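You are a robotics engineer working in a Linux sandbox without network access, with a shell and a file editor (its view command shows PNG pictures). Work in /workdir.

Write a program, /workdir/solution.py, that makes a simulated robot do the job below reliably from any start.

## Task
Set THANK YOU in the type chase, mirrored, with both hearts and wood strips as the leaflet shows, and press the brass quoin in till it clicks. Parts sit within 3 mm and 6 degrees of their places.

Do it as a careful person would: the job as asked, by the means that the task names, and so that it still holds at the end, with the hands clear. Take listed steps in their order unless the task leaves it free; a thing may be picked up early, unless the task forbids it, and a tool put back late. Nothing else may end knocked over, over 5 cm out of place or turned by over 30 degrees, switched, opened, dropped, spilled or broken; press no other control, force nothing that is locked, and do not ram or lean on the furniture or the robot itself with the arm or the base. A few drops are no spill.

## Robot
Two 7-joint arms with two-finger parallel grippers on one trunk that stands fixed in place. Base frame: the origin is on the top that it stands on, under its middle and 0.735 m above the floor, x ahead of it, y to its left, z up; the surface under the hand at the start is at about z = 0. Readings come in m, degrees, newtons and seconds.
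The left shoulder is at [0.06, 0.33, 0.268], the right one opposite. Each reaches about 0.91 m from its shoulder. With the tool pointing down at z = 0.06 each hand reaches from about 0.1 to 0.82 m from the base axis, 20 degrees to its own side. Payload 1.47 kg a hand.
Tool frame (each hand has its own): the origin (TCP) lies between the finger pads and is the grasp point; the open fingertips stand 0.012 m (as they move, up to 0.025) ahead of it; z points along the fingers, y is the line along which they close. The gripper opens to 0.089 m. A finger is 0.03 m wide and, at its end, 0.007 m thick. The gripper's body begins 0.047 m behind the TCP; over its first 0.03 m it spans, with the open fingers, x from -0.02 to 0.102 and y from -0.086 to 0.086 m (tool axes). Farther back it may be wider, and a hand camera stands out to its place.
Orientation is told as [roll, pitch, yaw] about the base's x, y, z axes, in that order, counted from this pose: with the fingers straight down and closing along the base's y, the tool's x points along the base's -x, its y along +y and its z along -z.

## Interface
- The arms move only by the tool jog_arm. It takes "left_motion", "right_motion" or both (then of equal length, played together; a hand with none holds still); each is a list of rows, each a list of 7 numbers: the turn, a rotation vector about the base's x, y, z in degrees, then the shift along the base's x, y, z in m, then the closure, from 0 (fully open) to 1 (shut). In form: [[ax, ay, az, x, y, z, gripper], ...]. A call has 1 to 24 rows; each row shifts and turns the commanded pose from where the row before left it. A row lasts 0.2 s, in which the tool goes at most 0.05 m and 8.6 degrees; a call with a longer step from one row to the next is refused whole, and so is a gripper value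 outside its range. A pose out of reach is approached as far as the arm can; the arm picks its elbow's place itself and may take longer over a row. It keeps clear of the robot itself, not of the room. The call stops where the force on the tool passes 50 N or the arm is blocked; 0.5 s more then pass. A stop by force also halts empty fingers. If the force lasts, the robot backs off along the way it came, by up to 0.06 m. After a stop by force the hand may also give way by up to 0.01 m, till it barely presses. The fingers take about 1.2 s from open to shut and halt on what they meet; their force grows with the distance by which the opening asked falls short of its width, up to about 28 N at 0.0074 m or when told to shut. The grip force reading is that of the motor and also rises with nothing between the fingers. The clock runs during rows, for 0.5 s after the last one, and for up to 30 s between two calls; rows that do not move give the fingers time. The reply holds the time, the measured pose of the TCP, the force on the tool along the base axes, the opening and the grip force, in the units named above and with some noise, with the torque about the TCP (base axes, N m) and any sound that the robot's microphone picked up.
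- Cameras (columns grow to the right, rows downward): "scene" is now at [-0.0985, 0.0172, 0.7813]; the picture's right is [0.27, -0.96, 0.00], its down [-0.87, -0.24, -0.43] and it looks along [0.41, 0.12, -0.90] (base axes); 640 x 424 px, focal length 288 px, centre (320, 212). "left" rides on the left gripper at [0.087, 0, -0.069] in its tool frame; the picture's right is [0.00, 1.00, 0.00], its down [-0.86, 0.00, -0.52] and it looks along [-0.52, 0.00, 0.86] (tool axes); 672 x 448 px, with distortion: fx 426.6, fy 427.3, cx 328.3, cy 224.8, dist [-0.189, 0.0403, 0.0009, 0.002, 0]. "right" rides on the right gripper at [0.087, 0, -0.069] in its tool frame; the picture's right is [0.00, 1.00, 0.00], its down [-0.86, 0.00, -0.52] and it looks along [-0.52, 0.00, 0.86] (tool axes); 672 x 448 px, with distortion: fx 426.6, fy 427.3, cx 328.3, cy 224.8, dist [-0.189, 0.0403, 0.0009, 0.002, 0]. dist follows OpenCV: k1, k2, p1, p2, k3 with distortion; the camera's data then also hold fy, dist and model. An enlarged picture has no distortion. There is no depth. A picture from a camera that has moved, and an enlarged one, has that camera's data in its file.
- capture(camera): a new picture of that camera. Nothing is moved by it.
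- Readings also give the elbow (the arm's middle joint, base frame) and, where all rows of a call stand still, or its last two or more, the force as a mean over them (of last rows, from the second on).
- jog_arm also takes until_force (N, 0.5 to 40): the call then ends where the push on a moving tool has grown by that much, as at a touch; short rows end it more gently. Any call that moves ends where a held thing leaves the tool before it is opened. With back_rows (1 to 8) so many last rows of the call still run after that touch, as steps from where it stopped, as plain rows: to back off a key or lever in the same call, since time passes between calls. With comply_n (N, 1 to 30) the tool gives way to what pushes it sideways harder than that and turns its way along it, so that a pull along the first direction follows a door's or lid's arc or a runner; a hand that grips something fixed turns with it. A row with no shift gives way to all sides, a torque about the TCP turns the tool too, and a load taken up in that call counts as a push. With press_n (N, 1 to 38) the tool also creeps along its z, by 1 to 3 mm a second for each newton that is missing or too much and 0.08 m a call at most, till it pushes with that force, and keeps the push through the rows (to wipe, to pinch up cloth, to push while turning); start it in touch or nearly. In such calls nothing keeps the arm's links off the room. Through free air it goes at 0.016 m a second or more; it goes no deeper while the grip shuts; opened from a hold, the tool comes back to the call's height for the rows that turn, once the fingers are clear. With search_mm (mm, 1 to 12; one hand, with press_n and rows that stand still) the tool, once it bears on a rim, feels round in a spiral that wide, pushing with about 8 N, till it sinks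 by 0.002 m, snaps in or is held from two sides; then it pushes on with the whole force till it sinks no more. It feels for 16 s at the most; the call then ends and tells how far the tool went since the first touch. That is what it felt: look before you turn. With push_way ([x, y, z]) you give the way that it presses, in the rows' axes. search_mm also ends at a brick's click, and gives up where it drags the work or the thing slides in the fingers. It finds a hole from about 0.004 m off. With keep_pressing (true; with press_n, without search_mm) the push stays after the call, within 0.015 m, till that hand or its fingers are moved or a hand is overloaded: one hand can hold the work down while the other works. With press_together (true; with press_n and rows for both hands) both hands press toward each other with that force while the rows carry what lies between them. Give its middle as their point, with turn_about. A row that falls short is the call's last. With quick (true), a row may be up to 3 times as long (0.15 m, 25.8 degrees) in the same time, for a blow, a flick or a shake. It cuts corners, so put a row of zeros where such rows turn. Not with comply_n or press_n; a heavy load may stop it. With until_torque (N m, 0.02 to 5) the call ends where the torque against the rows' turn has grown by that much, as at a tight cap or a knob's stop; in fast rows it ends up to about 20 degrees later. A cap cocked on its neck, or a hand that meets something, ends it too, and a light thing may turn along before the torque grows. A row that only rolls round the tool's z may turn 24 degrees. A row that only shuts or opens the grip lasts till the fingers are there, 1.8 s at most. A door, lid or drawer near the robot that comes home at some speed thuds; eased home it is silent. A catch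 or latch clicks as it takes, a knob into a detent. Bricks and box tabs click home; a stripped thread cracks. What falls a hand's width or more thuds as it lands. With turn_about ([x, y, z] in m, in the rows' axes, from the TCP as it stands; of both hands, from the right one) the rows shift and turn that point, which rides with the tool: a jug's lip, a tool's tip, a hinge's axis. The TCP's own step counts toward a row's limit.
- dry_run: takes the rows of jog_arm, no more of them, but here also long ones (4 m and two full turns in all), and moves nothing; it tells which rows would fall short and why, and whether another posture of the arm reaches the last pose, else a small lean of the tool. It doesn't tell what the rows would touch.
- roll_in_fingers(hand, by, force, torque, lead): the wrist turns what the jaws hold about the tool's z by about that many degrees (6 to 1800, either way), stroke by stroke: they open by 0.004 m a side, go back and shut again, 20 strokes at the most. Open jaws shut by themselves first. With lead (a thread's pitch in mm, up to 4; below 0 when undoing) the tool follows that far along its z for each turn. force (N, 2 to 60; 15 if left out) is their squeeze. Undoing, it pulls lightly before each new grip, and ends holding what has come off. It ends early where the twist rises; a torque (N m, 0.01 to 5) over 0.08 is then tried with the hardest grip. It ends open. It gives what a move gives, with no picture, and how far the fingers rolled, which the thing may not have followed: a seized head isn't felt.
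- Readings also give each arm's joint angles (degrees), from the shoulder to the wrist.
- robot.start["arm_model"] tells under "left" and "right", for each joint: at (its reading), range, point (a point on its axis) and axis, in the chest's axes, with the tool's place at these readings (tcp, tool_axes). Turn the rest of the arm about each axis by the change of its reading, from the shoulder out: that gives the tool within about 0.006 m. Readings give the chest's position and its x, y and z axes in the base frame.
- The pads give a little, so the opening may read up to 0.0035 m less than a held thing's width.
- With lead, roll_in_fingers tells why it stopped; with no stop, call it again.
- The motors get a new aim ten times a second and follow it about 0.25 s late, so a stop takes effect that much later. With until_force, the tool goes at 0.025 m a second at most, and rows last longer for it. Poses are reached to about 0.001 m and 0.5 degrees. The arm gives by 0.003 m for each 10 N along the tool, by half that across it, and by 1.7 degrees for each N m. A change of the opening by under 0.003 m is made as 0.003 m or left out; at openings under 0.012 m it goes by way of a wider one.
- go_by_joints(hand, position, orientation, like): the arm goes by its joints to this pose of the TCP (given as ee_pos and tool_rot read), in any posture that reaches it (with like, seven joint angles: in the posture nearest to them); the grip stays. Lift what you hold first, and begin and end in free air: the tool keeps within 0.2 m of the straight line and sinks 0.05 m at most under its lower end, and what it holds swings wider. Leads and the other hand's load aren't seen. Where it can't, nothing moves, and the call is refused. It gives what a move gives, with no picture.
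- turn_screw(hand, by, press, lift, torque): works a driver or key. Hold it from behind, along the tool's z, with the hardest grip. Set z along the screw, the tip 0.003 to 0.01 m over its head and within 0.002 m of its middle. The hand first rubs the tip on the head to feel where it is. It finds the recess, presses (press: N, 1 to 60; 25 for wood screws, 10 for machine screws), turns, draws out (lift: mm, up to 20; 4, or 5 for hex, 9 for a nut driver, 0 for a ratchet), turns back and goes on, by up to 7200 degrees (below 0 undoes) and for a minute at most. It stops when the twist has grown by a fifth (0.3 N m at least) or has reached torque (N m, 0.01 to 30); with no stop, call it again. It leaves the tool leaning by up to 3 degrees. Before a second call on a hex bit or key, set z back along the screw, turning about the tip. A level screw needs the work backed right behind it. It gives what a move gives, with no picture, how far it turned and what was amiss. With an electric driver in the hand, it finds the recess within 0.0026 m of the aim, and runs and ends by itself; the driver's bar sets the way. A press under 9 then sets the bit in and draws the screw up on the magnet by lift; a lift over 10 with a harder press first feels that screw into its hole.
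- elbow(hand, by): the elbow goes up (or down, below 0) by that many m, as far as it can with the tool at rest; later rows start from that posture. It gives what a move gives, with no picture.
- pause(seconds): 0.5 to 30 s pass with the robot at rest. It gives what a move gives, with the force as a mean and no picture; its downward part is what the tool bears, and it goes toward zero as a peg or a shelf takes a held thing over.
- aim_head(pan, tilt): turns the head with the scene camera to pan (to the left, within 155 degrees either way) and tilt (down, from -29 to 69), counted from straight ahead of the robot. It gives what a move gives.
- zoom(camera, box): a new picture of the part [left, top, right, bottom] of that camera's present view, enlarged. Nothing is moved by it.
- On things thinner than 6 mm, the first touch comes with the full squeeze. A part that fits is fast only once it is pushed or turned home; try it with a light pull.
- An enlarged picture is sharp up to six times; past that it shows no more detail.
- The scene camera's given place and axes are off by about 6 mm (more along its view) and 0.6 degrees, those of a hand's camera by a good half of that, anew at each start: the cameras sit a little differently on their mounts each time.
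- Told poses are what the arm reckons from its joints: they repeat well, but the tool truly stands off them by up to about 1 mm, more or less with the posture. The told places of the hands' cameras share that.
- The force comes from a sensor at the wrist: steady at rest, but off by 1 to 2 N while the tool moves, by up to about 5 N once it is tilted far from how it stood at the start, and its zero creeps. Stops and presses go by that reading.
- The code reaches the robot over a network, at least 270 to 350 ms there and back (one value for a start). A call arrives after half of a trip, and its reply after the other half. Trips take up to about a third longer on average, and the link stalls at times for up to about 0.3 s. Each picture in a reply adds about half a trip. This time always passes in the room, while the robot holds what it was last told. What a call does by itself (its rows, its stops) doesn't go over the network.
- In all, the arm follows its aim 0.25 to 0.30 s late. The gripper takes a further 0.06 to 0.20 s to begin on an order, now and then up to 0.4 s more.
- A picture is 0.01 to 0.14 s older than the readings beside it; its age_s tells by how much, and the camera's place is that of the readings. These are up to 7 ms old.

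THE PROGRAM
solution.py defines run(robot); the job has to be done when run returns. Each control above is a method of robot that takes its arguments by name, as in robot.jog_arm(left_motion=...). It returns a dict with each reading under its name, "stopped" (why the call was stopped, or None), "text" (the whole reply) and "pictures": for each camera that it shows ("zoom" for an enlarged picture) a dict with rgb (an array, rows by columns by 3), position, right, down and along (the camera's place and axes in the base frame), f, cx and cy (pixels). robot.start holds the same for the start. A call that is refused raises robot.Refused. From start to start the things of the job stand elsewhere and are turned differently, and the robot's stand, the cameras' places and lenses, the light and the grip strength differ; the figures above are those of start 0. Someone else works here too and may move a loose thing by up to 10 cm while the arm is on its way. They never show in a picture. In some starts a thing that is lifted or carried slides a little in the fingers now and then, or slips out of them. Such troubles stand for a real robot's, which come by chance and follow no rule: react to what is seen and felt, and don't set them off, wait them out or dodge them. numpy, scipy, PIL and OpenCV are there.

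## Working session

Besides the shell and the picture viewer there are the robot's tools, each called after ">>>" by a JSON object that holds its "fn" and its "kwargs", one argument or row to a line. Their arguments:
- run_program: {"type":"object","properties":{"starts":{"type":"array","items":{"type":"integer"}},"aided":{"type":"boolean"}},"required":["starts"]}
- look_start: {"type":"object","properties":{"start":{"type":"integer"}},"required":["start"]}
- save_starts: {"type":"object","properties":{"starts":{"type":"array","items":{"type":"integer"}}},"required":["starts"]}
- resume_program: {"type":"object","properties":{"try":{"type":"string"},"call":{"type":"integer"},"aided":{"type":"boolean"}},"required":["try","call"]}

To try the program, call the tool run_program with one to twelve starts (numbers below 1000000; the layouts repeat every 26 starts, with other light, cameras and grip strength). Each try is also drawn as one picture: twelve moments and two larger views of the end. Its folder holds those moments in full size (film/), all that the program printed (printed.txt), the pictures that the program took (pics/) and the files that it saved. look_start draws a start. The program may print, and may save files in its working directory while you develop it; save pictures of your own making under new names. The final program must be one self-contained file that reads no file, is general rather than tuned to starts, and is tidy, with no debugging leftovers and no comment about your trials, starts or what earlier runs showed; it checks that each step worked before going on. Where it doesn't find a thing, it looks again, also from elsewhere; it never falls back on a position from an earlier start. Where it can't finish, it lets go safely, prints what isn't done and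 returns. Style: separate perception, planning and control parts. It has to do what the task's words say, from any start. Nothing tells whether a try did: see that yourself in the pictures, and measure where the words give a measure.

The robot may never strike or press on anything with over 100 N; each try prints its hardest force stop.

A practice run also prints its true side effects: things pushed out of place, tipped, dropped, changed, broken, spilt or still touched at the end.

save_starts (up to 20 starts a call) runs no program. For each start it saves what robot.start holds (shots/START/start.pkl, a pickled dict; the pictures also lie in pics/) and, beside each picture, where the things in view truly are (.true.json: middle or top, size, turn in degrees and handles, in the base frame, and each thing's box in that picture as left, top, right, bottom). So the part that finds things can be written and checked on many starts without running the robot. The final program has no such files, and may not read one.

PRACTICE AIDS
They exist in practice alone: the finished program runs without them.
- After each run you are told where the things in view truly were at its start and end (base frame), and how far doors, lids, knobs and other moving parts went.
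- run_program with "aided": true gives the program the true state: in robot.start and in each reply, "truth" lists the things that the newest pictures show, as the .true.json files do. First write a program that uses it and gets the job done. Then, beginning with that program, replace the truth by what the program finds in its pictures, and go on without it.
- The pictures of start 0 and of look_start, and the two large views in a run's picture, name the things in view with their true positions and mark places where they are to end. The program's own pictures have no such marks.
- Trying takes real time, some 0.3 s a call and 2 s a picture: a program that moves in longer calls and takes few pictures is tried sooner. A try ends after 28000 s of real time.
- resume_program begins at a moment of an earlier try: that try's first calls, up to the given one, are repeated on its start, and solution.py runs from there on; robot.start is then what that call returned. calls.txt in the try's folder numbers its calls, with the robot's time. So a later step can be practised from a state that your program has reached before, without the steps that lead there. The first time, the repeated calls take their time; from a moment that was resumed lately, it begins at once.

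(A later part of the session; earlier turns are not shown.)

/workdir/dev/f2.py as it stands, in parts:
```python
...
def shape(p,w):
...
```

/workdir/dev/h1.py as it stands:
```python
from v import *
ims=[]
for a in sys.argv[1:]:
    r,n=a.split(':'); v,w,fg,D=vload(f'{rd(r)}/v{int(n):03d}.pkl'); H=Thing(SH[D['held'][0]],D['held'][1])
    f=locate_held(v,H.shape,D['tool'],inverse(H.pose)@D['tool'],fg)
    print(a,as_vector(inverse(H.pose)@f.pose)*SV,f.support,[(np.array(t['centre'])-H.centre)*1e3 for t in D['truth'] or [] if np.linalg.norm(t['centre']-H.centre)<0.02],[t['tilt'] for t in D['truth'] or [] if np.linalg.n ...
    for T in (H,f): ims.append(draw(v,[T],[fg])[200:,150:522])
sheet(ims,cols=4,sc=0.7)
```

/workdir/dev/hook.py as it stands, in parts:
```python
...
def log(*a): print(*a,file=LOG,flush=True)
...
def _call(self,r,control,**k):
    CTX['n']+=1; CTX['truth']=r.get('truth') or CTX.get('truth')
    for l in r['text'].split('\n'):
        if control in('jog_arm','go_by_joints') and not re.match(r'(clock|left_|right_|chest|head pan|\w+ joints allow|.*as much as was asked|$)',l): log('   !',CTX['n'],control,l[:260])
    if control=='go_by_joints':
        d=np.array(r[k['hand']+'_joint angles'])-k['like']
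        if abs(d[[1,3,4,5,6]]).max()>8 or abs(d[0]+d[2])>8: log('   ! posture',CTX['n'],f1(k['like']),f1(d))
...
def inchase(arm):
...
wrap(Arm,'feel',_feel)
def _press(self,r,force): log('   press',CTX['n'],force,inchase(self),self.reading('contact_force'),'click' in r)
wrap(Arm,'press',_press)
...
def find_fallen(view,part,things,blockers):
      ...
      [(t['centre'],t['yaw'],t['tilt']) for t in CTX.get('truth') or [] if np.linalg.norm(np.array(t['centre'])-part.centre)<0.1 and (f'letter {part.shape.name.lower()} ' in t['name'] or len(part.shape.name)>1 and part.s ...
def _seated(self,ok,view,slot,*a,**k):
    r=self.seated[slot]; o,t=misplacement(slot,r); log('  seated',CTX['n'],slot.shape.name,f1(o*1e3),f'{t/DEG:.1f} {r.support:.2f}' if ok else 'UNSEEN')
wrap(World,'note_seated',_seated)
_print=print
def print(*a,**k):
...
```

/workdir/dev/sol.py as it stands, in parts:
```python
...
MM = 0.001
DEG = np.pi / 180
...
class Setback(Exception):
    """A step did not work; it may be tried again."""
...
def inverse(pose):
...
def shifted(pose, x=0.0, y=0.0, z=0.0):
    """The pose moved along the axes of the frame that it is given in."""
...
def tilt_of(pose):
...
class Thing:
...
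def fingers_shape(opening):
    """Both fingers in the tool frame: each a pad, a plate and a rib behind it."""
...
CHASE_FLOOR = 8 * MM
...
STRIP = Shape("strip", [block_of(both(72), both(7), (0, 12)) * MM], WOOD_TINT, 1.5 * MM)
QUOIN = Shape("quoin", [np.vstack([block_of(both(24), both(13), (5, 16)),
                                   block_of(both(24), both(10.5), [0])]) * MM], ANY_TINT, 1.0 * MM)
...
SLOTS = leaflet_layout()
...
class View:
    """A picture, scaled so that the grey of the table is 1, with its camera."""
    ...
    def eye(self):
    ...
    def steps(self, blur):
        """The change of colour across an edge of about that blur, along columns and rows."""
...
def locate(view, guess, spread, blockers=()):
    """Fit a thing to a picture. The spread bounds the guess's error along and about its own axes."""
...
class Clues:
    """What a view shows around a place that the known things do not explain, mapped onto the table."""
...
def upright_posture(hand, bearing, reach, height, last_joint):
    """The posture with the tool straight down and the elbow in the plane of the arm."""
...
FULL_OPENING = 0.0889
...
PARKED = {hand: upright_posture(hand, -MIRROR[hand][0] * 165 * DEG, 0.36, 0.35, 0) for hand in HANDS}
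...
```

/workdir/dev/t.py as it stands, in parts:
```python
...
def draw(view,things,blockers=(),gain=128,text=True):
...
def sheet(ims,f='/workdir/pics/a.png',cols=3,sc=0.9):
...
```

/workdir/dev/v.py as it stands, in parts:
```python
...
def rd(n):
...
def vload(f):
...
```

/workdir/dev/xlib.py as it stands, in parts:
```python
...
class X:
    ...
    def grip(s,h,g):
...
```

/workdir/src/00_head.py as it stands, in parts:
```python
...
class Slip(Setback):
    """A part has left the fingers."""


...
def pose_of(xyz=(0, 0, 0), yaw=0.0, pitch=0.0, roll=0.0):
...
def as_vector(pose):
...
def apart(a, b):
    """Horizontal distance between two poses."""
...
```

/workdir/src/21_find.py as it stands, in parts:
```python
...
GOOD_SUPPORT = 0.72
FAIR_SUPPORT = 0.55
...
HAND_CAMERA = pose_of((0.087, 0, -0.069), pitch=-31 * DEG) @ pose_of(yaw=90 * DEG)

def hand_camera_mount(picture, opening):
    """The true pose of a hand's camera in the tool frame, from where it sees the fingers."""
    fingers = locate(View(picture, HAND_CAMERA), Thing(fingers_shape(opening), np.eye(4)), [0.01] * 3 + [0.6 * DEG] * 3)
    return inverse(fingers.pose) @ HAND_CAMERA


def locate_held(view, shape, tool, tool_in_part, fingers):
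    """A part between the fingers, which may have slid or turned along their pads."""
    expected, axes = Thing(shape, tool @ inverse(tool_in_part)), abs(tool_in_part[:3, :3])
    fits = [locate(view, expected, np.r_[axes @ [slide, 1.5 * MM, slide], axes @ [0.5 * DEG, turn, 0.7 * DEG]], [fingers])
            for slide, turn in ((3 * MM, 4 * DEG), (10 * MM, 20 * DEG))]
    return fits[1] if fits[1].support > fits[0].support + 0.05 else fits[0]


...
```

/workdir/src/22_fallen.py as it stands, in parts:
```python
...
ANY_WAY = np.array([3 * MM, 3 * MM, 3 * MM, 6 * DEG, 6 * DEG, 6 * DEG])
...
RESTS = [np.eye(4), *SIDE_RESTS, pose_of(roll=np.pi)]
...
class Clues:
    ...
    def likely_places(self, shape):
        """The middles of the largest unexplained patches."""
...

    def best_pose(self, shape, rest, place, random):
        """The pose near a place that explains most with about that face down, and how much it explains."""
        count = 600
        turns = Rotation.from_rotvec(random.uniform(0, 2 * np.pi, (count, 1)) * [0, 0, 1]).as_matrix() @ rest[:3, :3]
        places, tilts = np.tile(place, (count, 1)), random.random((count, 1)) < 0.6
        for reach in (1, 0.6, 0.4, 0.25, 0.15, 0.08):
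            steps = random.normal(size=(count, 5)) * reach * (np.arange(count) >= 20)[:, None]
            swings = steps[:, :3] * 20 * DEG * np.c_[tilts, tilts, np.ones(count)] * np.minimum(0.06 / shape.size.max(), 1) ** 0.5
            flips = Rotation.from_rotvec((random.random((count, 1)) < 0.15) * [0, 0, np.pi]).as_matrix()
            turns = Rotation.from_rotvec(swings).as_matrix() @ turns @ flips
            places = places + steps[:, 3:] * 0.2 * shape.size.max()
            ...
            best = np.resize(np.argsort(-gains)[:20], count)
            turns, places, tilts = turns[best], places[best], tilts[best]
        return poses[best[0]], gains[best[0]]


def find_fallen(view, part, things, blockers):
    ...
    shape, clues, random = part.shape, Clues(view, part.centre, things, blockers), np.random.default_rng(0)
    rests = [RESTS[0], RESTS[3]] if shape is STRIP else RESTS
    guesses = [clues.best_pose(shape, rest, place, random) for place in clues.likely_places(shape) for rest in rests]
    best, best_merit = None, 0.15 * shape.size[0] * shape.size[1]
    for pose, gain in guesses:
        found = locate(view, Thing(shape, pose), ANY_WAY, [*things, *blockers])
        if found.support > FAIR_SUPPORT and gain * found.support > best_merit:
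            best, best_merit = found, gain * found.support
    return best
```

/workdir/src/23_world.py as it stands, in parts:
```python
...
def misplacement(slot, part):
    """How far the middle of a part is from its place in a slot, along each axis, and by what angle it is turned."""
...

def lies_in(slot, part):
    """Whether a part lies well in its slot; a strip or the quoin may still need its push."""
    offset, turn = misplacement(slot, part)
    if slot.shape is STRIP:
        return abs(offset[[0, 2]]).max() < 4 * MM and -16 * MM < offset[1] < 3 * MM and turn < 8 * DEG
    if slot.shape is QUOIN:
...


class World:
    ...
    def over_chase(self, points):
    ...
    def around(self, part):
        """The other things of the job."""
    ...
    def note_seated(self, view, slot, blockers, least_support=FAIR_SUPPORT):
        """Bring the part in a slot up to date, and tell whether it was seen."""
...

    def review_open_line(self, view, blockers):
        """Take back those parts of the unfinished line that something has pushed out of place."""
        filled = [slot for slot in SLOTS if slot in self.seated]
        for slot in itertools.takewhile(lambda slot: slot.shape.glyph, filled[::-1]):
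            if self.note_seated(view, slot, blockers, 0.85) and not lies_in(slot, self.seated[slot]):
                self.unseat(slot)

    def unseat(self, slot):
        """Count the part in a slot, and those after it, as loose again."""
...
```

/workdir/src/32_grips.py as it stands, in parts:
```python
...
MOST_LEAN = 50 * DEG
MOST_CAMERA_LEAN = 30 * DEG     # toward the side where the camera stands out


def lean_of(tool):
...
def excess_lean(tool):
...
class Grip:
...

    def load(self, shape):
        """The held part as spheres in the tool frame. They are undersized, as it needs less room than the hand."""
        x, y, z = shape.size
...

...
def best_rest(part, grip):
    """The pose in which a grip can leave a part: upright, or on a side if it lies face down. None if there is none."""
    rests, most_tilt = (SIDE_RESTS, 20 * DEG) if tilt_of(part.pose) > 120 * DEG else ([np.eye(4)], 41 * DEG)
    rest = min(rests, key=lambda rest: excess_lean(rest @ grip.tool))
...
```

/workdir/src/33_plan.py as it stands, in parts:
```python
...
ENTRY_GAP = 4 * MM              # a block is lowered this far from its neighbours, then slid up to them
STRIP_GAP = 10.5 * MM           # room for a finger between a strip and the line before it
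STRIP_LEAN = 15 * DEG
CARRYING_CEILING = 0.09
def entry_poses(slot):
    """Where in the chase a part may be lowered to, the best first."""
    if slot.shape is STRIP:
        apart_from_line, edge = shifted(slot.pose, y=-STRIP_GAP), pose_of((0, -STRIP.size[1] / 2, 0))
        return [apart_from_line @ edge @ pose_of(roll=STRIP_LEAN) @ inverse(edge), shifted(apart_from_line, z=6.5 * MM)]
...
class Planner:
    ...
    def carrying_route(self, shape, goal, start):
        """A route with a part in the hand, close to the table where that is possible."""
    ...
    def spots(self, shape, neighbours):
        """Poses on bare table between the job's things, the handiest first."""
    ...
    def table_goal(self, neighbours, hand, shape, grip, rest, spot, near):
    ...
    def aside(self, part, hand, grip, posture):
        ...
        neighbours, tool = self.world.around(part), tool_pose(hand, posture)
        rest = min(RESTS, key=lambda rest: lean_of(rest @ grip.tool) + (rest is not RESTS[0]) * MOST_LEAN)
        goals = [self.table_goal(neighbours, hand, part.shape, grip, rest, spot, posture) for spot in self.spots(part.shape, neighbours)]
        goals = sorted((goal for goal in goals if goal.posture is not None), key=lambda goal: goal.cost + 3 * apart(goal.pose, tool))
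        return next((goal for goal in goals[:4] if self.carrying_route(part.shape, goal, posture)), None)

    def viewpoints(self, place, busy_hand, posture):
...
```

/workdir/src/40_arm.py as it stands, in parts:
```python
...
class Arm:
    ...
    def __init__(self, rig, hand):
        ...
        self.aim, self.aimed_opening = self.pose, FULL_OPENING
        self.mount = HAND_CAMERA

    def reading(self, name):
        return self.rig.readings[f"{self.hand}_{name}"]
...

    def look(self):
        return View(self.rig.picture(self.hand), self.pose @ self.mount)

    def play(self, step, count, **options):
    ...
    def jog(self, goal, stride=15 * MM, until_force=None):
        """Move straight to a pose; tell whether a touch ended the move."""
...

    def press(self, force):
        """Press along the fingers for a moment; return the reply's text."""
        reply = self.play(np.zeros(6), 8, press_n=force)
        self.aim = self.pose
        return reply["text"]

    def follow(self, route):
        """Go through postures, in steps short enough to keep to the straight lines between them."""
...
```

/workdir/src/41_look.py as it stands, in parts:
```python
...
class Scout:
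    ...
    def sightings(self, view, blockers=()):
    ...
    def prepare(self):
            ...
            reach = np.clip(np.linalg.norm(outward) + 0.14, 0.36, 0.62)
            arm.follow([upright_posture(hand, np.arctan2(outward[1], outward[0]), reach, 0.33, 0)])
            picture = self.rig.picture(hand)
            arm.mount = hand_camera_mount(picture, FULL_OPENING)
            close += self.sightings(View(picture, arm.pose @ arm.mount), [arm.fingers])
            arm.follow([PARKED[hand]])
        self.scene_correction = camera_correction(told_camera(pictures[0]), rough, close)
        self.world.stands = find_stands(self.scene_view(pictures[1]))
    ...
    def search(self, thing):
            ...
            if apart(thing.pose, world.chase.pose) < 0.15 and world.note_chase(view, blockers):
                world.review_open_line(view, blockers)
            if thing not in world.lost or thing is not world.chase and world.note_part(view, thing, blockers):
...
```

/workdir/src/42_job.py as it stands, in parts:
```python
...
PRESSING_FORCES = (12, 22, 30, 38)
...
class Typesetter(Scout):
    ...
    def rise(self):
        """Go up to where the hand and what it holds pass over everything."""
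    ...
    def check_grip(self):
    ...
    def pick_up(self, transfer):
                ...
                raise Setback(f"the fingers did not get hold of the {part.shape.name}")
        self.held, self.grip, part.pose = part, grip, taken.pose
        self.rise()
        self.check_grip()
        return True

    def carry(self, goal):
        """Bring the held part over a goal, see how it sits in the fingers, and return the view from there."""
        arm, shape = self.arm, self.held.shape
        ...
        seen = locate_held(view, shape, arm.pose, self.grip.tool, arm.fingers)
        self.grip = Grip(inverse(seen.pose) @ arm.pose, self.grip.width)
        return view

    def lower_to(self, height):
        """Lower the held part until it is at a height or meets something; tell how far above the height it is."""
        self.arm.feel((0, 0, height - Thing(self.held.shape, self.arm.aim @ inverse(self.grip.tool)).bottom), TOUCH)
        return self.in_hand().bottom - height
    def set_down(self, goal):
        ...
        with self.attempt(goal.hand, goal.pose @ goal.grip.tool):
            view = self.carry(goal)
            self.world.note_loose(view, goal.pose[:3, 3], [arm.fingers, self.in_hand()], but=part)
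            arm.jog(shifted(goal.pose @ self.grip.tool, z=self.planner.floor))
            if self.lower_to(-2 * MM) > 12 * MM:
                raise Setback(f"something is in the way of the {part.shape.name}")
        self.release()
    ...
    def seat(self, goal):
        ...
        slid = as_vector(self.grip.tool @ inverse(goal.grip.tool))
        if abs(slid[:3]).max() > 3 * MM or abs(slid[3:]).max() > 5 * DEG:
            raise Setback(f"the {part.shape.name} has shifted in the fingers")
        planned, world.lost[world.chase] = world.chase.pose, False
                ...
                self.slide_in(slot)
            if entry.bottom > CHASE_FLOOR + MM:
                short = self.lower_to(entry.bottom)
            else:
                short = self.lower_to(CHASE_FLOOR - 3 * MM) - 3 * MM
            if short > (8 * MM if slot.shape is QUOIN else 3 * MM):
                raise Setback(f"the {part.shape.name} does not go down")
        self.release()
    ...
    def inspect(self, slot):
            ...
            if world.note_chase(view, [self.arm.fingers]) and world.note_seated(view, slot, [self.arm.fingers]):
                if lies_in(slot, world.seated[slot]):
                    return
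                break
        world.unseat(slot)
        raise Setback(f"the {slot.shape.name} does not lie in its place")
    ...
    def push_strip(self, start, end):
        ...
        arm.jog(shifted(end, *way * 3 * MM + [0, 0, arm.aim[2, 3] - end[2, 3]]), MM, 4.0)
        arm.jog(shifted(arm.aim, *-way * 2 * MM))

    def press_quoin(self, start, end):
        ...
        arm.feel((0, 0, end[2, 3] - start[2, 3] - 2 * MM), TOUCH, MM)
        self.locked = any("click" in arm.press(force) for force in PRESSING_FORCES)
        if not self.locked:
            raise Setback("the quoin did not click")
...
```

```bash
cd /workdir; python3 - <<'E'
import re
def sub(f,a,b):
    s=open(f).read(); assert s.count(a)==1,(f,a,s.count(a)); open(f,'w').write(s.replace(a,b))
sub('src/21_find.py','''def hand_camera_mount(picture, opening):
    """The true pose of a hand's camera in the tool frame, from where it sees the fingers."""
    fingers = locate(View(picture, HAND_CAMERA), Thing(fingers_shape(opening), np.eye(4)), [0.01] * 3 + [0.6 * DEG] * 3)
    return inverse(fingers.pose) @ HAND_CAMERA
''','''def hand_camera_mount(pictures, opening):
    """The true pose of a hand's camera in the tool frame, or None, from where it sees the fingers.

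    The pictures are averaged, which evens out what is behind the fingers.
    """
    views = [View(picture, HAND_CAMERA) for picture in pictures]
    views[0].rgb = np.mean([view.rgb.clip(max=1.2) for view in views], axis=0)
    fingers = locate(views[0], Thing(fingers_shape(opening), np.eye(4)), [0.01] * 3 + [0.6 * DEG] * 3)
    return inverse(fingers.pose) @ HAND_CAMERA if fingers.support > GOOD_SUPPORT else None
''')
sub('src/40_arm.py','''        self.mount = HAND_CAMERA

''','''        self.mount = None
        self.pictures_of_fingers = [rig.readings["pictures"][hand]]

''')
sub('src/40_arm.py','''    def look(self):
''','''    def calibrate(self):
        """Work out how the camera sits, with one more picture of the open fingers, and return that view."""
        self.pictures_of_fingers.append(self.rig.picture(self.hand))
        self.mount = hand_camera_mount(self.pictures_of_fingers, FULL_OPENING)
        if self.mount is None:
            raise Setback(f"the {self.hand} camera does not show the fingers clearly")
        return View(self.pictures_of_fingers[-1], self.pose @ self.mount)

    def look(self):
''')
sub('src/40_arm.py','''    def press(self, force):
        """Press along the fingers for a moment; return the reply's text."""
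        reply = self.play(np.zeros(6), 8, press_n=force)
        self.aim = self.pose
        return reply["text"]
''','''    def press(self, forces):
        """Press downward ever harder until something clicks, then let up; tell whether it clicked."""
        texts = (self.play(np.zeros(6), 8, press_n=force)["text"] for force in forces)
        clicked = any("snap" in text or "click" in text for text in texts)
        self.play(np.r_[0, 0, 6 * MM, 0, 0, 0], 4)
        self.aim = self.pose
        return clicked
''')
sub('src/41_look.py','''            arm.follow([upright_posture(hand, np.arctan2(outward[1], outward[0]), reach, 0.33, 0)])
            picture = self.rig.picture(hand)
            arm.mount = hand_camera_mount(picture, FULL_OPENING)
            close += self.sightings(View(picture, arm.pose @ arm.mount), [arm.fingers])
            arm.follow([PARKED[hand]])
''','''            bearing = np.arctan2(outward[1], outward[0]) + self.random.uniform(-0.1, 0.1)
            arm.pictures_of_fingers.append(self.rig.picture(hand))
            arm.follow([upright_posture(hand, bearing, reach, 0.33, 0)])
            close += self.sightings(arm.calibrate(), [arm.fingers])
            arm.follow([PARKED[hand]])
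''')
sub('src/42_job.py','''        arm.jog(shifted(arm.aim, *-way * 2 * MM))
''','''        arm.jog(shifted(arm.aim, *-way * 7 * MM))
''')
sub('src/42_job.py','''        self.locked = any("click" in arm.press(force) for force in PRESSING_FORCES)
''','''        self.locked = arm.press(PRESSING_FORCES)
''')
sub('src/33_plan.py','''    if slot.shape is STRIP:
        apart_from_line''','''    if slot.shape is STRIP and slot.pose[1, 3] > 0:
        return [shifted(slot.pose, y=-WIDE_STRIP_GAP)]
    if slot.shape is STRIP:
        apart_from_line''')
sub('src/33_plan.py','''STRIP_GAP = 10.5 * MM           # room for a finger between a strip and the line before it
''','''WIDE_STRIP_GAP = 19 * MM        # room for a finger between a strip and the line before it
STRIP_GAP = 10.5 * MM           # room for a fingertip only, where the lugs leave no more
''')
sub('src/23_world.py','-16 * MM < offset[1] < 3 * MM','-25 * MM < offset[1] < 3 * MM')
sub('src/42_job.py','''            if entry.bottom > CHASE_FLOOR + MM:
                short = self.lower_to(entry.bottom)
            else:
                short = self.lower_to(CHASE_FLOOR - 3 * MM) - 3 * MM
            if short > (8 * MM if slot.shape is QUOIN else 3 * MM):
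''','''            short = self.lower_to(entry.bottom - 3 * MM) - 3 * MM
            if short > (3 * MM if slot.shape.glyph else 6 * MM if slot.shape is STRIP else 8 * MM):
''')
sub('src/42_job.py','''        if abs(slid[:3]).max() > 3 * MM or abs(slid[3:]).max() > 5 * DEG:
''','''        if abs(slid[:2]).max() > 3 * MM or not -3 * MM < slid[2] < 6 * MM or abs(slid[3:]).max() > 5 * DEG:
''')
sub('src/22_fallen.py','''    def best_pose(self, shape, rest, place, random):
        """The pose near a place that explains most with about that face down, and how much it explains."""
        count = 600
        turns = Rotation.from_rotvec(random.uniform(0, 2 * np.pi, (count, 1)) * [0, 0, 1]).as_matrix() @ rest[:3, :3]
        places, tilts = np.tile(place, (count, 1)), random.random((count, 1)) < 0.6
''','''    def best_pose(self, shape, rest, may_tilt, place, random):
        """The pose near a place that explains most with that face down, and how much it explains."""
        count = 500 if may_tilt else 250
        turns = Rotation.from_rotvec(random.uniform(0, 2 * np.pi, (count, 1)) * [0, 0, 1]).as_matrix() @ rest[:3, :3]
        places = np.tile(place, (count, 1))
''')
sub('src/22_fallen.py','np.c_[tilts, tilts, np.ones(count)] * np.minimum(0.06 / shape.size.max(), 1) ** 0.5','[may_tilt, may_tilt, 1] * min(0.06 / shape.size.max(), 1) ** 0.5')
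sub('src/22_fallen.py','swings = steps[:, :3] * 20 * DEG *','swings = steps[:, :3] * 20 * DEG *')
sub('src/22_fallen.py','turns, places, tilts = turns[best], places[best], tilts[best]','turns, places = turns[best], places[best]')
sub('src/22_fallen.py','''    guesses = [clues.best_pose(shape, rest, place, random) for place in clues.likely_places(shape) for rest in rests]
    best, best_merit = None, 0.15 * shape.size[0] * shape.size[1]
    for pose, gain in guesses:
        found = locate(view, Thing(shape, pose), ANY_WAY, [*things, *blockers])
        if found.support > FAIR_SUPPORT and gain * found.support > best_merit:
            best, best_merit = found, gain * found.support
''','''    best, best_merit = None, 0.15 * shape.size[0] * shape.size[1]
    for place, rest, may_tilt in itertools.product(clues.likely_places(shape), rests, (False, True)):
        pose, gain = clues.best_pose(shape, rest, may_tilt, place, random)
        found = locate(view, Thing(shape, pose), ANY_WAY, [*things, *blockers])
        merit = gain * found.support * (0.8 if may_tilt else 1)
        if found.support > FAIR_SUPPORT and merit > best_merit:
            best, best_merit = found, merit
''')
sub('dev/hook.py','''def _press(self,r,force): log('   press',CTX['n'],force,inchase(self),self.reading('contact_force'),'click' in r)''','''def _press(self,r,force): log('   press',CTX['n'],inchase(self),self.reading('contact_force'),r)''')
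sub('dev/hook.py','''    if control=='go_by_joints':
''','''    if 'press_n' in k: log('    pressing',k['press_n'],r[[a for a in k if 'motion' in a][0][:-6]+'contact_force'],[x for x in r if 'left' not in x and 'right' not in x] if 'snap' in r['text'] else '')
    if control=='go_by_joints':
''')
E
python3 build.py dev/hook.py; cd dev; cat > f1.py <<'E'
from v import *
v,w,fg,D=vload(rd('025_start1')+'/v236.pkl')
p=[q for q in w.loose if q.shape is STRIP and w.over_chase(q.centre)][0]
t=time.time(); r=find_fallen(v,p,w.around(p),[fg,*w.stands]); print(r and (r.centre*1e3,tilt_of(r.pose)/DEG,r.support),time.time()-t)
E
python3 f1.py; cat p1.py
```

```text
2277 lines
(array([ 313.45, -241.33,   14.84]), np.float64(85.61885679094259), np.float64(0.9601769911504425)) 1.7909505367279053
from t import *
def world_of(s):
    TT=json.load(open(f'truth{s}.json')); TR=things_of(TT); w=World()
    w.chase=[t for t in TR if t.shape is CHASE][0]; w.loose=[t for t in TR if t.shape not in(CHASE,STAND)]
    lf=things_of([t for t in TT if t['name']=='type leaflet'])
    w.stands=lf+[Thing(STAND,l.pose@pose_of((-.372,.21,0) if s==20 else (-.326,.166,0),-np.pi/2)) for l in lf]
    w.places=[t.pose[:2,3] for t in w.loose+[w.chase]]
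    return w
def play(s,w):
    P=Planner(w); busy='left'; q=dict(PARKED); out=[]; t0=time.time()
    def go(h,p,op):
        nonlocal busy
        if h!=busy and q[busy] is not PARKED[busy]:
            if not P.space(busy,0.05).route(q[busy],PARKED[busy]): out.append('NOPARK')
            q[busy]=PARKED[busy]
        r=P.space(h,op).route(q[h],p); busy=h
        if not r: out.append('NOROUTE')
        q[h]=p
    for slot in SLOTS:
        if not any(p.shape is slot.shape for p in w.loose): out.append(slot.shape.name+'?'); continue
        for k in range(4):
            t=P.transfer(slot,busy)
            if not t: out.append(slot.shape.name+':FAIL'); w.loose.remove([p for p in w.loose if p.shape is slot.shape][0]); break
            g=t.goal
            go(g.hand,t.posture,g.grip.opening); q[g.hand]=g.posture
            odd=max(abs(t.posture[4]),abs(g.posture[4]))/DEG; pit=lean_of(g.grip.tool)/DEG
            if g.slot is None or t.cost>2: out.append(f"{slot.shape.name}:{g.hand[0]}{'>' if g.slot is None else ''}{t.cost:.1f}"+(f'w{odd:.0f}' if odd>40 else '')+(f'p{pit:.0f}' if pit>1 else ''))
            if g.slot: w.loose.remove(t.part); break
            t.part.pose=level(g.pose)
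        else: out.append('LOOP')
        w.seated[slot]=slot
        if not slot.shape.glyph:
            u=P.touch(slot,busy)
            if not u: out.append('NOTOUCH')
            else:
                go(u.hand,u.posture,u.opening)
                if u.cost>1: out.append(f'touch{u.cost:.1f}')
    print(s,f'{time.time()-t0:.0f}s',*out,flush=True)
if __name__=='__main__':
  for s in map(int,sys.argv[1:]): play(s,world_of(s))
```

```bash
cd /workdir; cat > dev/ed.py <<'E'
def sub(f,a,b):
    f='/workdir/'+f; s=open(f).read(); assert s.count(a)==1,(f,a,s.count(a)); open(f,'w').write(s.replace(a,b))
E
cd dev; python3 - <<'E'
from ed import sub
sub('src/22_fallen.py','''        merit = gain * found.support * (0.8 if may_tilt else 1)
''','''        merit = gain * found.support * (0.8 if may_tilt or rest is not RESTS[0] else 1)
''')
sub('src/21_find.py','''            for slide, turn in ((3 * MM, 4 * DEG), (10 * MM, 20 * DEG))]
    return fits[1] if fits[1].support > fits[0].support + 0.05 else fits[0]
''','''            for slide, turn in ((3 * MM, 4 * DEG), (10 * MM, 15 * DEG), (10 * MM, 35 * DEG))]
    return fits[np.argmax([fit.support - 0.06 * rank for rank, fit in enumerate(fits)])]
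''')
sub('src/32_grips.py','''    def load(self, shape):
''','''    def as_felt(self, shape, opening):
        """The grip that agrees with the opening: a strip on its edge looks much like one that lies flat."""
        other_width = shape.size[1:].sum() - self.width
        if shape is not STRIP or abs(opening - self.width) < abs(opening - other_width) + 0.5 * MM:
            return self
        middle = pose_of((0, 0, shape.size[2] / 2))
        return Grip(middle @ pose_of(roll=np.pi / 2) @ inverse(middle) @ self.tool, other_width)

    def load(self, shape):
''')
sub('src/42_job.py','''        self.held, self.grip, part.pose = part, grip, taken.pose
        self.rise()
        self.check_grip()
        return True
''','''        self.held, self.grip, part.pose = part, grip.as_felt(part.shape, arm.opening), taken.pose
        self.rise()
        self.check_grip()
        if self.grip is not grip:
            raise Setback(f"the {part.shape.name} did not lie as it seemed to")
        return True
''')
sub('src/42_job.py','''    def carry(self, goal):
''','''    def carry(self, goal, most_slide, most_turn):
''')
sub('src/42_job.py','''        self.grip = Grip(inverse(seen.pose) @ arm.pose, self.grip.width)
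        return view
''','''        self.grip = Grip(inverse(seen.pose) @ arm.pose, self.grip.width)
        slid = as_vector(self.grip.tool @ inverse(goal.grip.tool)) - [0, 0, most_slide / 2, 0, 0, 0]
        if (abs(slid[:3]) > most_slide * np.array([1, 1, 1.5])).any() or abs(slid[3:]).max() > most_turn:
            raise Slip(f"the {shape.name} has shifted in the fingers")
        return view
''')
sub('src/42_job.py','''            view = self.carry(goal)
            self.world''','''            view = self.carry(goal, 8 * MM, 15 * DEG)
            self.world''')
sub('src/42_job.py','''            view = self.carry(goal)
        slid = as_vector(self.grip.tool @ inverse(goal.grip.tool))
        if abs(slid[:2]).max() > 3 * MM or not -3 * MM < slid[2] < 6 * MM or abs(slid[3:]).max() > 5 * DEG:
            raise Setback(f"the {part.shape.name} has shifted in the fingers")
''','''            view = self.carry(goal, 3 * MM, 5 * DEG)
''')
sub('src/00_head.py','"""A part has left the fingers."""','"""A part has moved in the fingers, or has left them."""')
sub('src/33_plan.py','''        rest = min(RESTS, key=lambda rest: lean_of(rest @ grip.tool) + (rest is not RESTS[0]) * MOST_LEAN)
        goals = [self.table_goal(neighbours, hand, part.shape, grip, rest, spot, posture) for spot in self.spots(part.shape, neighbours)]
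        goals = sorted((goal for goal in goals if goal.posture is not None), key=lambda goal: goal.cost + 3 * apart(goal.pose, tool))
        return next((goal for goal in goals[:4] if self.carrying_route(part.shape, goal, posture)), None)
''','''        rests = [rest for rest in RESTS if excess_lean(rest @ grip.tool) < MOST_TILT]
        for rest in sorted(rests, key=lambda rest: (rest is not RESTS[0], lean_of(rest @ grip.tool))):
            goals = [self.table_goal(neighbours, hand, part.shape, grip, rest, spot, posture)
                     for spot in self.spots(part.shape, neighbours)]
            for goal in sorted(goals, key=lambda goal: goal.cost + 3 * apart(goal.pose, tool))[:4]:
                if goal.posture is not None and self.carrying_route(part.shape, goal, posture):
                    return goal
        return None
''')
sub('src/32_grips.py','([np.eye(4)], 41 * DEG)','(RESTS[:1], MOST_TILT)')
sub('src/32_grips.py','''MOST_CAMERA_LEAN''' + ''' = 30 * DEG     # toward the side where the camera stands out
''','''MOST_CAMERA_LEAN = 30 * DEG     # toward the side where the camera stands out
MOST_TILT = 41 * DEG            # from which a part that is let go still drops onto its foot
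''')
sub('src/23_world.py','''def lies_in(slot, part):
    """Whether a part lies well in its slot; a strip or the quoin may still need its push."""
    offset, turn = misplacement(slot, part)
''','''def lies_in(slot, part, leniency=1.0):
    """Whether a part lies well in its slot; a strip or the quoin may still need its push."""
    offset, turn = (error / leniency for error in misplacement(slot, part))
''')
sub('src/23_world.py','''    def review_open_line(self, view, blockers):
        """Take back those parts of the unfinished line that something has pushed out of place."""
        filled = [slot for slot in SLOTS if slot in self.seated]
        for slot in itertools.takewhile(lambda slot: slot.shape.glyph, filled[::-1]):
            if self.note_seated(view, slot, blockers, 0.85) and not lies_in(slot, self.seated[slot]):
                self.unseat(slot)
''','''    def review(self, view, blockers):
        """Take back the blocks that something has clearly pushed out of place, and tell whether all is well."""
        for slot in [slot for slot in SLOTS if slot in self.seated and slot.shape.glyph]:
            if self.note_seated(view, slot, blockers, 0.85) and not lies_in(slot, self.seated[slot], 1.4):
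                self.unseat(slot)
                return False
        return True
''')
sub('src/41_look.py','world.review_open_line(view, blockers)','world.review(view, blockers)')
sub('src/42_job.py','''                if lies_in(slot, world.seated[slot]):
                    return
                break
''','''                if not lies_in(slot, world.seated[slot]):
                    break
                if not self.locked and not world.review(view, [self.arm.fingers]):
                    raise Setback("a block has been pushed out of place")
                return
''')
sub('dev/hook.py','''def _seated(self,ok,view,slot,*a,**k):
    r=self.seated[slot]; o,t=misplacement(slot,r); log(''','''def _seated(self,ok,view,slot,*a,**k):
    r=self.seated[slot]; o,t=misplacement(slot,r)
    if len(a)<2 or ok and (abs(o).max()>2*MM or t>2.5*DEG): log(''')
sub('dev/hook.py',"log('  seated',","log('  seated' if len(a)<2 else '  REVIEW',")
E
cd ..; python3 build.py dev/hook.py; cd dev; python3 f1.py; python3 h1.py 025_start1:383; OMP_NUM_THREADS=1 python3 p1.py 17 1 3
```

```text
2296 lines
(array([ 313.45, -241.33,   14.84]), np.float64(85.61885679094259), np.float64(0.9601769911504425)) 1.6828980445861816
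025_start1:383 [-0.19 -0.49 -5.36 10.95  0.02  0.01] 0.3466666666666667 [array([ 2.87,  2.44, -5.91])] [27] 0.19992431547739595
17 24s T:l>2.3p15 heart:r>3.6p15 strip:l>7.1p45
1 40s T:r3.3 N:r>3.0p30 K:l>5.5p15 heart:r>4.0p30 heart:r>5.1p30 strip:r>2.4
3 14s H:r>3.9p30 heart:r>3.6p30
```

```bash
cd /workdir/dev; cat > f1.py <<'E'
from v import *
r,n,name=sys.argv[1:4]
v,w,fg,D=vload(f'{rd(r)}/v{int(n):03d}.pkl')
p=[q for q,l in zip(w.loose,D['lost']) if q.shape.name==name and (l or not any(D['lost']))][0]
shape,things,blockers=p.shape,w.around(p),[fg,*w.stands]
clues,random=Clues(v,p.centre,things,blockers),np.random.default_rng(0)
rests = [RESTS[0], RESTS[3]] if shape is STRIP else RESTS
out=[]
for place, k, may_tilt in itertools.product(clues.likely_places(shape), range(len(rests)), (False, True)):
    pose, gain = clues.best_pose(shape, rests[k], may_tilt, place, random); g=Thing(shape,pose)
    f = locate(v, g, ANY_WAY, [*things, *blockers])
    out.append((gain*f.support,f,f'{k} {may_tilt} {g.centre*1e3} t{tilt_of(pose)/DEG:.0f} gain {gain*1e6:.0f} -> {f.centre*1e3} t{tilt_of(f.pose)/DEG:.0f} {f.support:.2f}'))
out.sort(key=lambda o:-o[0])
for o in out[:6]: print(o[2])
print([(t['centre'],t['yaw'],t['tilt']) for t in D['truth'] if name.lower()+' ' in t['name']+' ' and np.linalg.norm(t['centre']-p.centre)<0.1])
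sheet([draw(v,[o[1]],things+blockers) for o in out[:3]])
E
python3 f1.py 025_start1 236 strip
```

```text
1 False [ 314.88 -242.63   15.  ] t90 gain 2849 -> [ 313.45 -241.33   14.84] t86 0.96
0 True [ 311.85 -240.88   21.1 ] t7 gain 3144 -> [ 312.76 -240.45   19.52] t6 0.73
1 True [ 312.23 -237.16   31.9 ] t90 gain 3082 -> [ 312.29 -236.68   31.67] t85 0.62
0 False [ 319.19 -237.67   23.9 ] t0 gain 3160 -> [ 318.87 -237.44   22.95] t3 0.53
[([0.312, -0.241, 0.014], 19.0, 0)]
```

>>> {"fn": "run_program", "kwargs": {
  "starts": [3,7,10,17],
  "aided": true
}}

```text
start 3: the program ran to its end; ended at 853 s after 421 calls; force stops 0; side effects: none; picture: runs/027_start3/film.png
truly, at the start (base frame, m): type chase middle [0.303, -0.21, 0.009], turned -94.0 degrees; letter t type block middle [0.228, -0.014, 0.012], turned 174.0 degrees; letter h type block middle [0.163, -0.308, 0.012], turned -61.0 degrees; letter a type block middle [0.163, 0.054, 0.012], turned 152.0 degrees; letter n type block middle [0.353, -0.381, 0.012], turned 101.0 degrees; letter k type block middle [0.29, 0.201, 0.012], turned 145.0 degrees; wood furniture strip middle [0.332, 0.09, 0.006], turned -3.0 degrees; heart type block middle [0.139, -0.42, 0.012], turned -32.0 degrees; letter y type block middle [0.1, -0.122, 0.012], turned -72.0 degrees; letter o type block middle [0.263, -0.345, 0.012], turned -88.0 degrees; letter u type block middle [0.152, -0.206, 0.012], turned -80.0 degrees; heart type block middle [0.27, -0.398, 0.012], turned 75.0 degrees; wood furniture strip middle [0.311, -0.517, 0.006], turned -147.0 degrees; brass spring quoin middle [0.302, -0.022, 0.009], turned -170.0 degrees; type leaflet middle [0.515, -0.334, 0.133], turned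 -92.0 degrees; chipboard spacer middle [0.395, 0.175, 0.011], turned -90.0 degrees
truly, at the end (base frame, m): type chase middle [0.303, -0.21, 0.009], turned -94.0 degrees; letter t type block middle [0.348, -0.273, 0.02], turned -94.0 degrees; letter h type block middle [0.35, -0.246, 0.02], turned 86.0 degrees; letter a type block middle [0.352, -0.216, 0.02], turned -94.0 degrees; letter n type block middle [0.354, -0.185, 0.02], turned 86.0 degrees; letter k type block middle [0.356, -0.156, 0.02], turned -94.0 degrees; wood furniture strip middle [0.267, -0.208, 0.014], turned -94.0 degrees; heart type block middle [0.3, -0.151, 0.02], turned -94.0 degrees; letter y type block middle [0.294, -0.241, 0.02], turned -94.0 degrees; letter o type block middle [0.296, -0.209, 0.02], turned -94.0 degrees; letter u type block middle [0.298, -0.179, 0.02], turned -94.0 degrees; heart type block middle [0.292, -0.27, 0.02], turned -94.0 degrees; wood furniture strip middle [0.324, -0.211, 0.014], turned 86.0 degrees; brass spring quoin middle [0.247, -0.206, 0.017], turned 86.0 degrees

start 7: the program ran to its end; ended at 1103 s after 510 calls; force stops 0; side effects: none; picture: runs/027_start7/film.png
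truly, at the start (base frame, m): type chase middle [0.305, 0.211, 0.009], turned -87.0 degrees; letter h type block middle [0.362, -0.128, 0.012], turned -119.0 degrees; letter a type block middle [0.143, 0.239, 0.012], turned -125.0 degrees; letter n type block middle [0.169, 0.114, 0.012], turned -48.0 degrees; letter k type block middle [0.45, 0.431, 0.012], turned -70.0 degrees; wood furniture strip middle [0.304, 0.492, 0.006], turned -17.0 degrees; heart type block middle [0.358, -0.051, 0.012], turned -75.0 degrees; letter y type block middle [0.17, 0.325, 0.012], turned 127.0 degrees; letter o type block middle [0.276, 0.031, 0.012], turned -159.0 degrees; letter u type block middle [0.273, 0.356, 0.012], turned 28.0 degrees; heart type block middle [0.097, 0.064, 0.012], turned -174.0 degrees; wood furniture strip middle [0.23, -0.13, 0.006], turned -37.0 degrees; brass spring quoin middle [0.386, 0.354, 0.009], turned 5.0 degrees; type leaflet middle [0.515, 0.07, 0.133], turned -91.0 degrees; chipboard spacer middle [0.395, 0.575, 0.011], turned -90.0 degrees; spacer rest middle [0.395, 0.598, 0.005], turned -90.0 degrees
truly, at the end (base frame, m): type chase middle [0.305, 0.211, 0.009], turned -87.0 degrees; letter t type block middle [0.356, 0.153, 0.02], turned -87.0 degrees; letter h type block middle [0.355, 0.18, 0.02], turned 93.0 degrees; letter a type block middle [0.354, 0.21, 0.02], turned -87.0 degrees; letter n type block middle [0.352, 0.241, 0.02], turned 93.0 degrees; letter k type block middle [0.351, 0.27, 0.02], turned -87.0 degrees; wood furniture strip middle [0.326, 0.21, 0.014], turned 93.0 degrees; heart type block middle [0.295, 0.269, 0.02], turned -87.0 degrees; letter y type block middle [0.299, 0.178, 0.02], turned -87.0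 degrees; letter o type block middle [0.298, 0.21, 0.02], turned 93.0 degrees; letter u type block middle [0.296, 0.241, 0.02], turned -87.0 degrees; heart type block middle [0.3, 0.15, 0.02], turned -87.0 degrees; wood furniture strip middle [0.27, 0.21, 0.014], turned -87.0 degrees; brass spring quoin middle [0.249, 0.208, 0.017], turned -87.0 degrees

start 10: the program ran to its end; ended at 1252 s after 580 calls; force stops 0; side effects: none; picture: runs/027_start10/film.png
truly, at the start (base frame, m): type chase middle [0.24, -0.15, 0.009], turned -90.0 degrees; letter h type block middle [0.232, -0.014, 0.012], turned 58.0 degrees; letter a type block middle [0.278, 0.102, 0.012], turned 34.0 degrees; letter n type block middle [0.063, -0.073, 0.012], turned -97.0 degrees; letter k type block middle [0.392, 0.09, 0.012], turned 101.0 degrees; wood furniture strip middle [0.117, 0.09, 0.006], turned -162.0 degrees; heart type block middle [0.079, -0.163, 0.012], turned 62.0 degrees; letter y type block middle [0.334, 0.013, 0.012], turned -150.0 degrees; letter o type block middle [0.017, -0.24, 0.012], turned -4.0 degrees; letter u type block middle [0.309, -0.334, 0.012], turned 17.0 degrees; heart type block middle [0.191, -0.297, 0.012], turned 48.0 degrees; brass spring quoin middle [0.154, 0.235, 0.009], turned 144.0 degrees; type leaflet middle [0.484, -0.27, 0.133], turned -90.0 degrees; album leaflet middle [0.65, 0.056, 0.133], turned -180.0 degrees; lantern leaflet middle [0.681, -0.35, 0.133], turned 90.0 degrees; chipboard spacer middle [0.345, 0.225, 0.011], turned -90.0 degrees
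truly, at the end (base frame, m): type chase middle [0.24, -0.15, 0.009], turned -90.0 degrees; letter t type block middle [0.289, -0.21, 0.02], turned -90.0 degrees; letter h type block middle [0.289, -0.183, 0.02], turned -90.0 degrees; letter a type block middle [0.289, -0.152, 0.02], turned -90.0 degrees; letter n type block middle [0.288, -0.122, 0.02], turned 90.0 degrees; letter k type block middle [0.288, -0.092, 0.02], turned -90.0 degrees; wood furniture strip middle [0.261, -0.15, 0.014], turned -90.0 degrees; heart type block middle [0.233, -0.211, 0.02], turned -90.0 degrees; letter y type block middle [0.233, -0.182, 0.02], turned -90.0 degrees; letter o type block middle [0.233, -0.15, 0.02], turned -90.0 degrees; letter u type block middle [0.232, -0.119, 0.02], turned -90.0 degrees; heart type block middle [0.232, -0.092, 0.02], turned -90.0 degrees; wood furniture strip middle [0.204, -0.152, 0.014], turned 90.0 degrees; brass spring quoin middle [0.184, -0.151, 0.017], turned -90.0 degrees

start 17: the program ran to its end; ended at 945 s after 447 calls; force stops 0; side effects: none; picture: runs/027_start17/film.png
truly, at the start (base frame, m): type chase middle [0.314, 0.142, 0.009], turned -93.0 degrees; letter h type block middle [0.386, -0.005, 0.012], turned 59.0 degrees; letter a type block middle [0.044, 0.192, 0.012], turned 44.0 degrees; letter n type block middle [0.321, -0.081, 0.012], turned -109.0 degrees; letter k type block middle [0.348, 0.363, 0.012], turned 5.0 degrees; wood furniture strip middle [0.45, 0.381, 0.006], turned 91.0 degrees; heart type block middle [0.123, 0.045, 0.012], turned -127.0 degrees; letter y type block middle [0.293, 0.536, 0.012], turned -16.0 degrees; letter o type block middle [0.179,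 0.205, 0.012], turned 40.0 degrees; letter u type block middle [0.354, 0.455, 0.012], turned -14.0 degrees; heart type block middle [0.111, -0.027, 0.012], turned -113.0 degrees; wood furniture strip middle [0.228, -0.108, 0.006], turned -121.0 degrees; brass spring quoin middle [0.372, 0.293, 0.009], turned 177.0 degrees; chipboard spacer middle [0.395, 0.525, 0.011], turned -90.0 degrees; spacer rest middle [0.395, 0.548, 0.005], turned -90.0 degrees; chipboard spacer middle [0.395, 0.571, 0.011], turned -90.0 degrees
truly, at the end (base frame, m): type chase middle [0.314, 0.142, 0.009], turned -93.0 degrees; letter t type block middle [0.36, 0.08, 0.02], turned -93.0 degrees; letter h type block middle [0.361, 0.107, 0.02], turned -93.0 degrees; letter a type block middle [0.362, 0.137, 0.02], turned -93.0 degrees; letter n type block middle [0.364, 0.169, 0.02], turned -93.0 degrees; letter k type block middle [0.365, 0.198, 0.02], turned -93.0 degrees; wood furniture strip middle [0.279, 0.144, 0.014], turned -93.0 degrees; heart type block middle [0.304, 0.082, 0.02], turned -93.0 degrees; letter y type block middle [0.305, 0.111, 0.02], turned -93.0 degrees; letter o type block middle [0.307, 0.143, 0.02], turned -93.0 degrees; letter u type block middle [0.308, 0.174, 0.02], turned -93.0 degrees; heart type block middle [0.309, 0.201, 0.02], turned -93.0 degrees; wood furniture strip middle [0.335, 0.14, 0.014], turned 87.0 degrees; brass spring quoin middle [0.258, 0.145, 0.017], turned -92.0 degrees
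```

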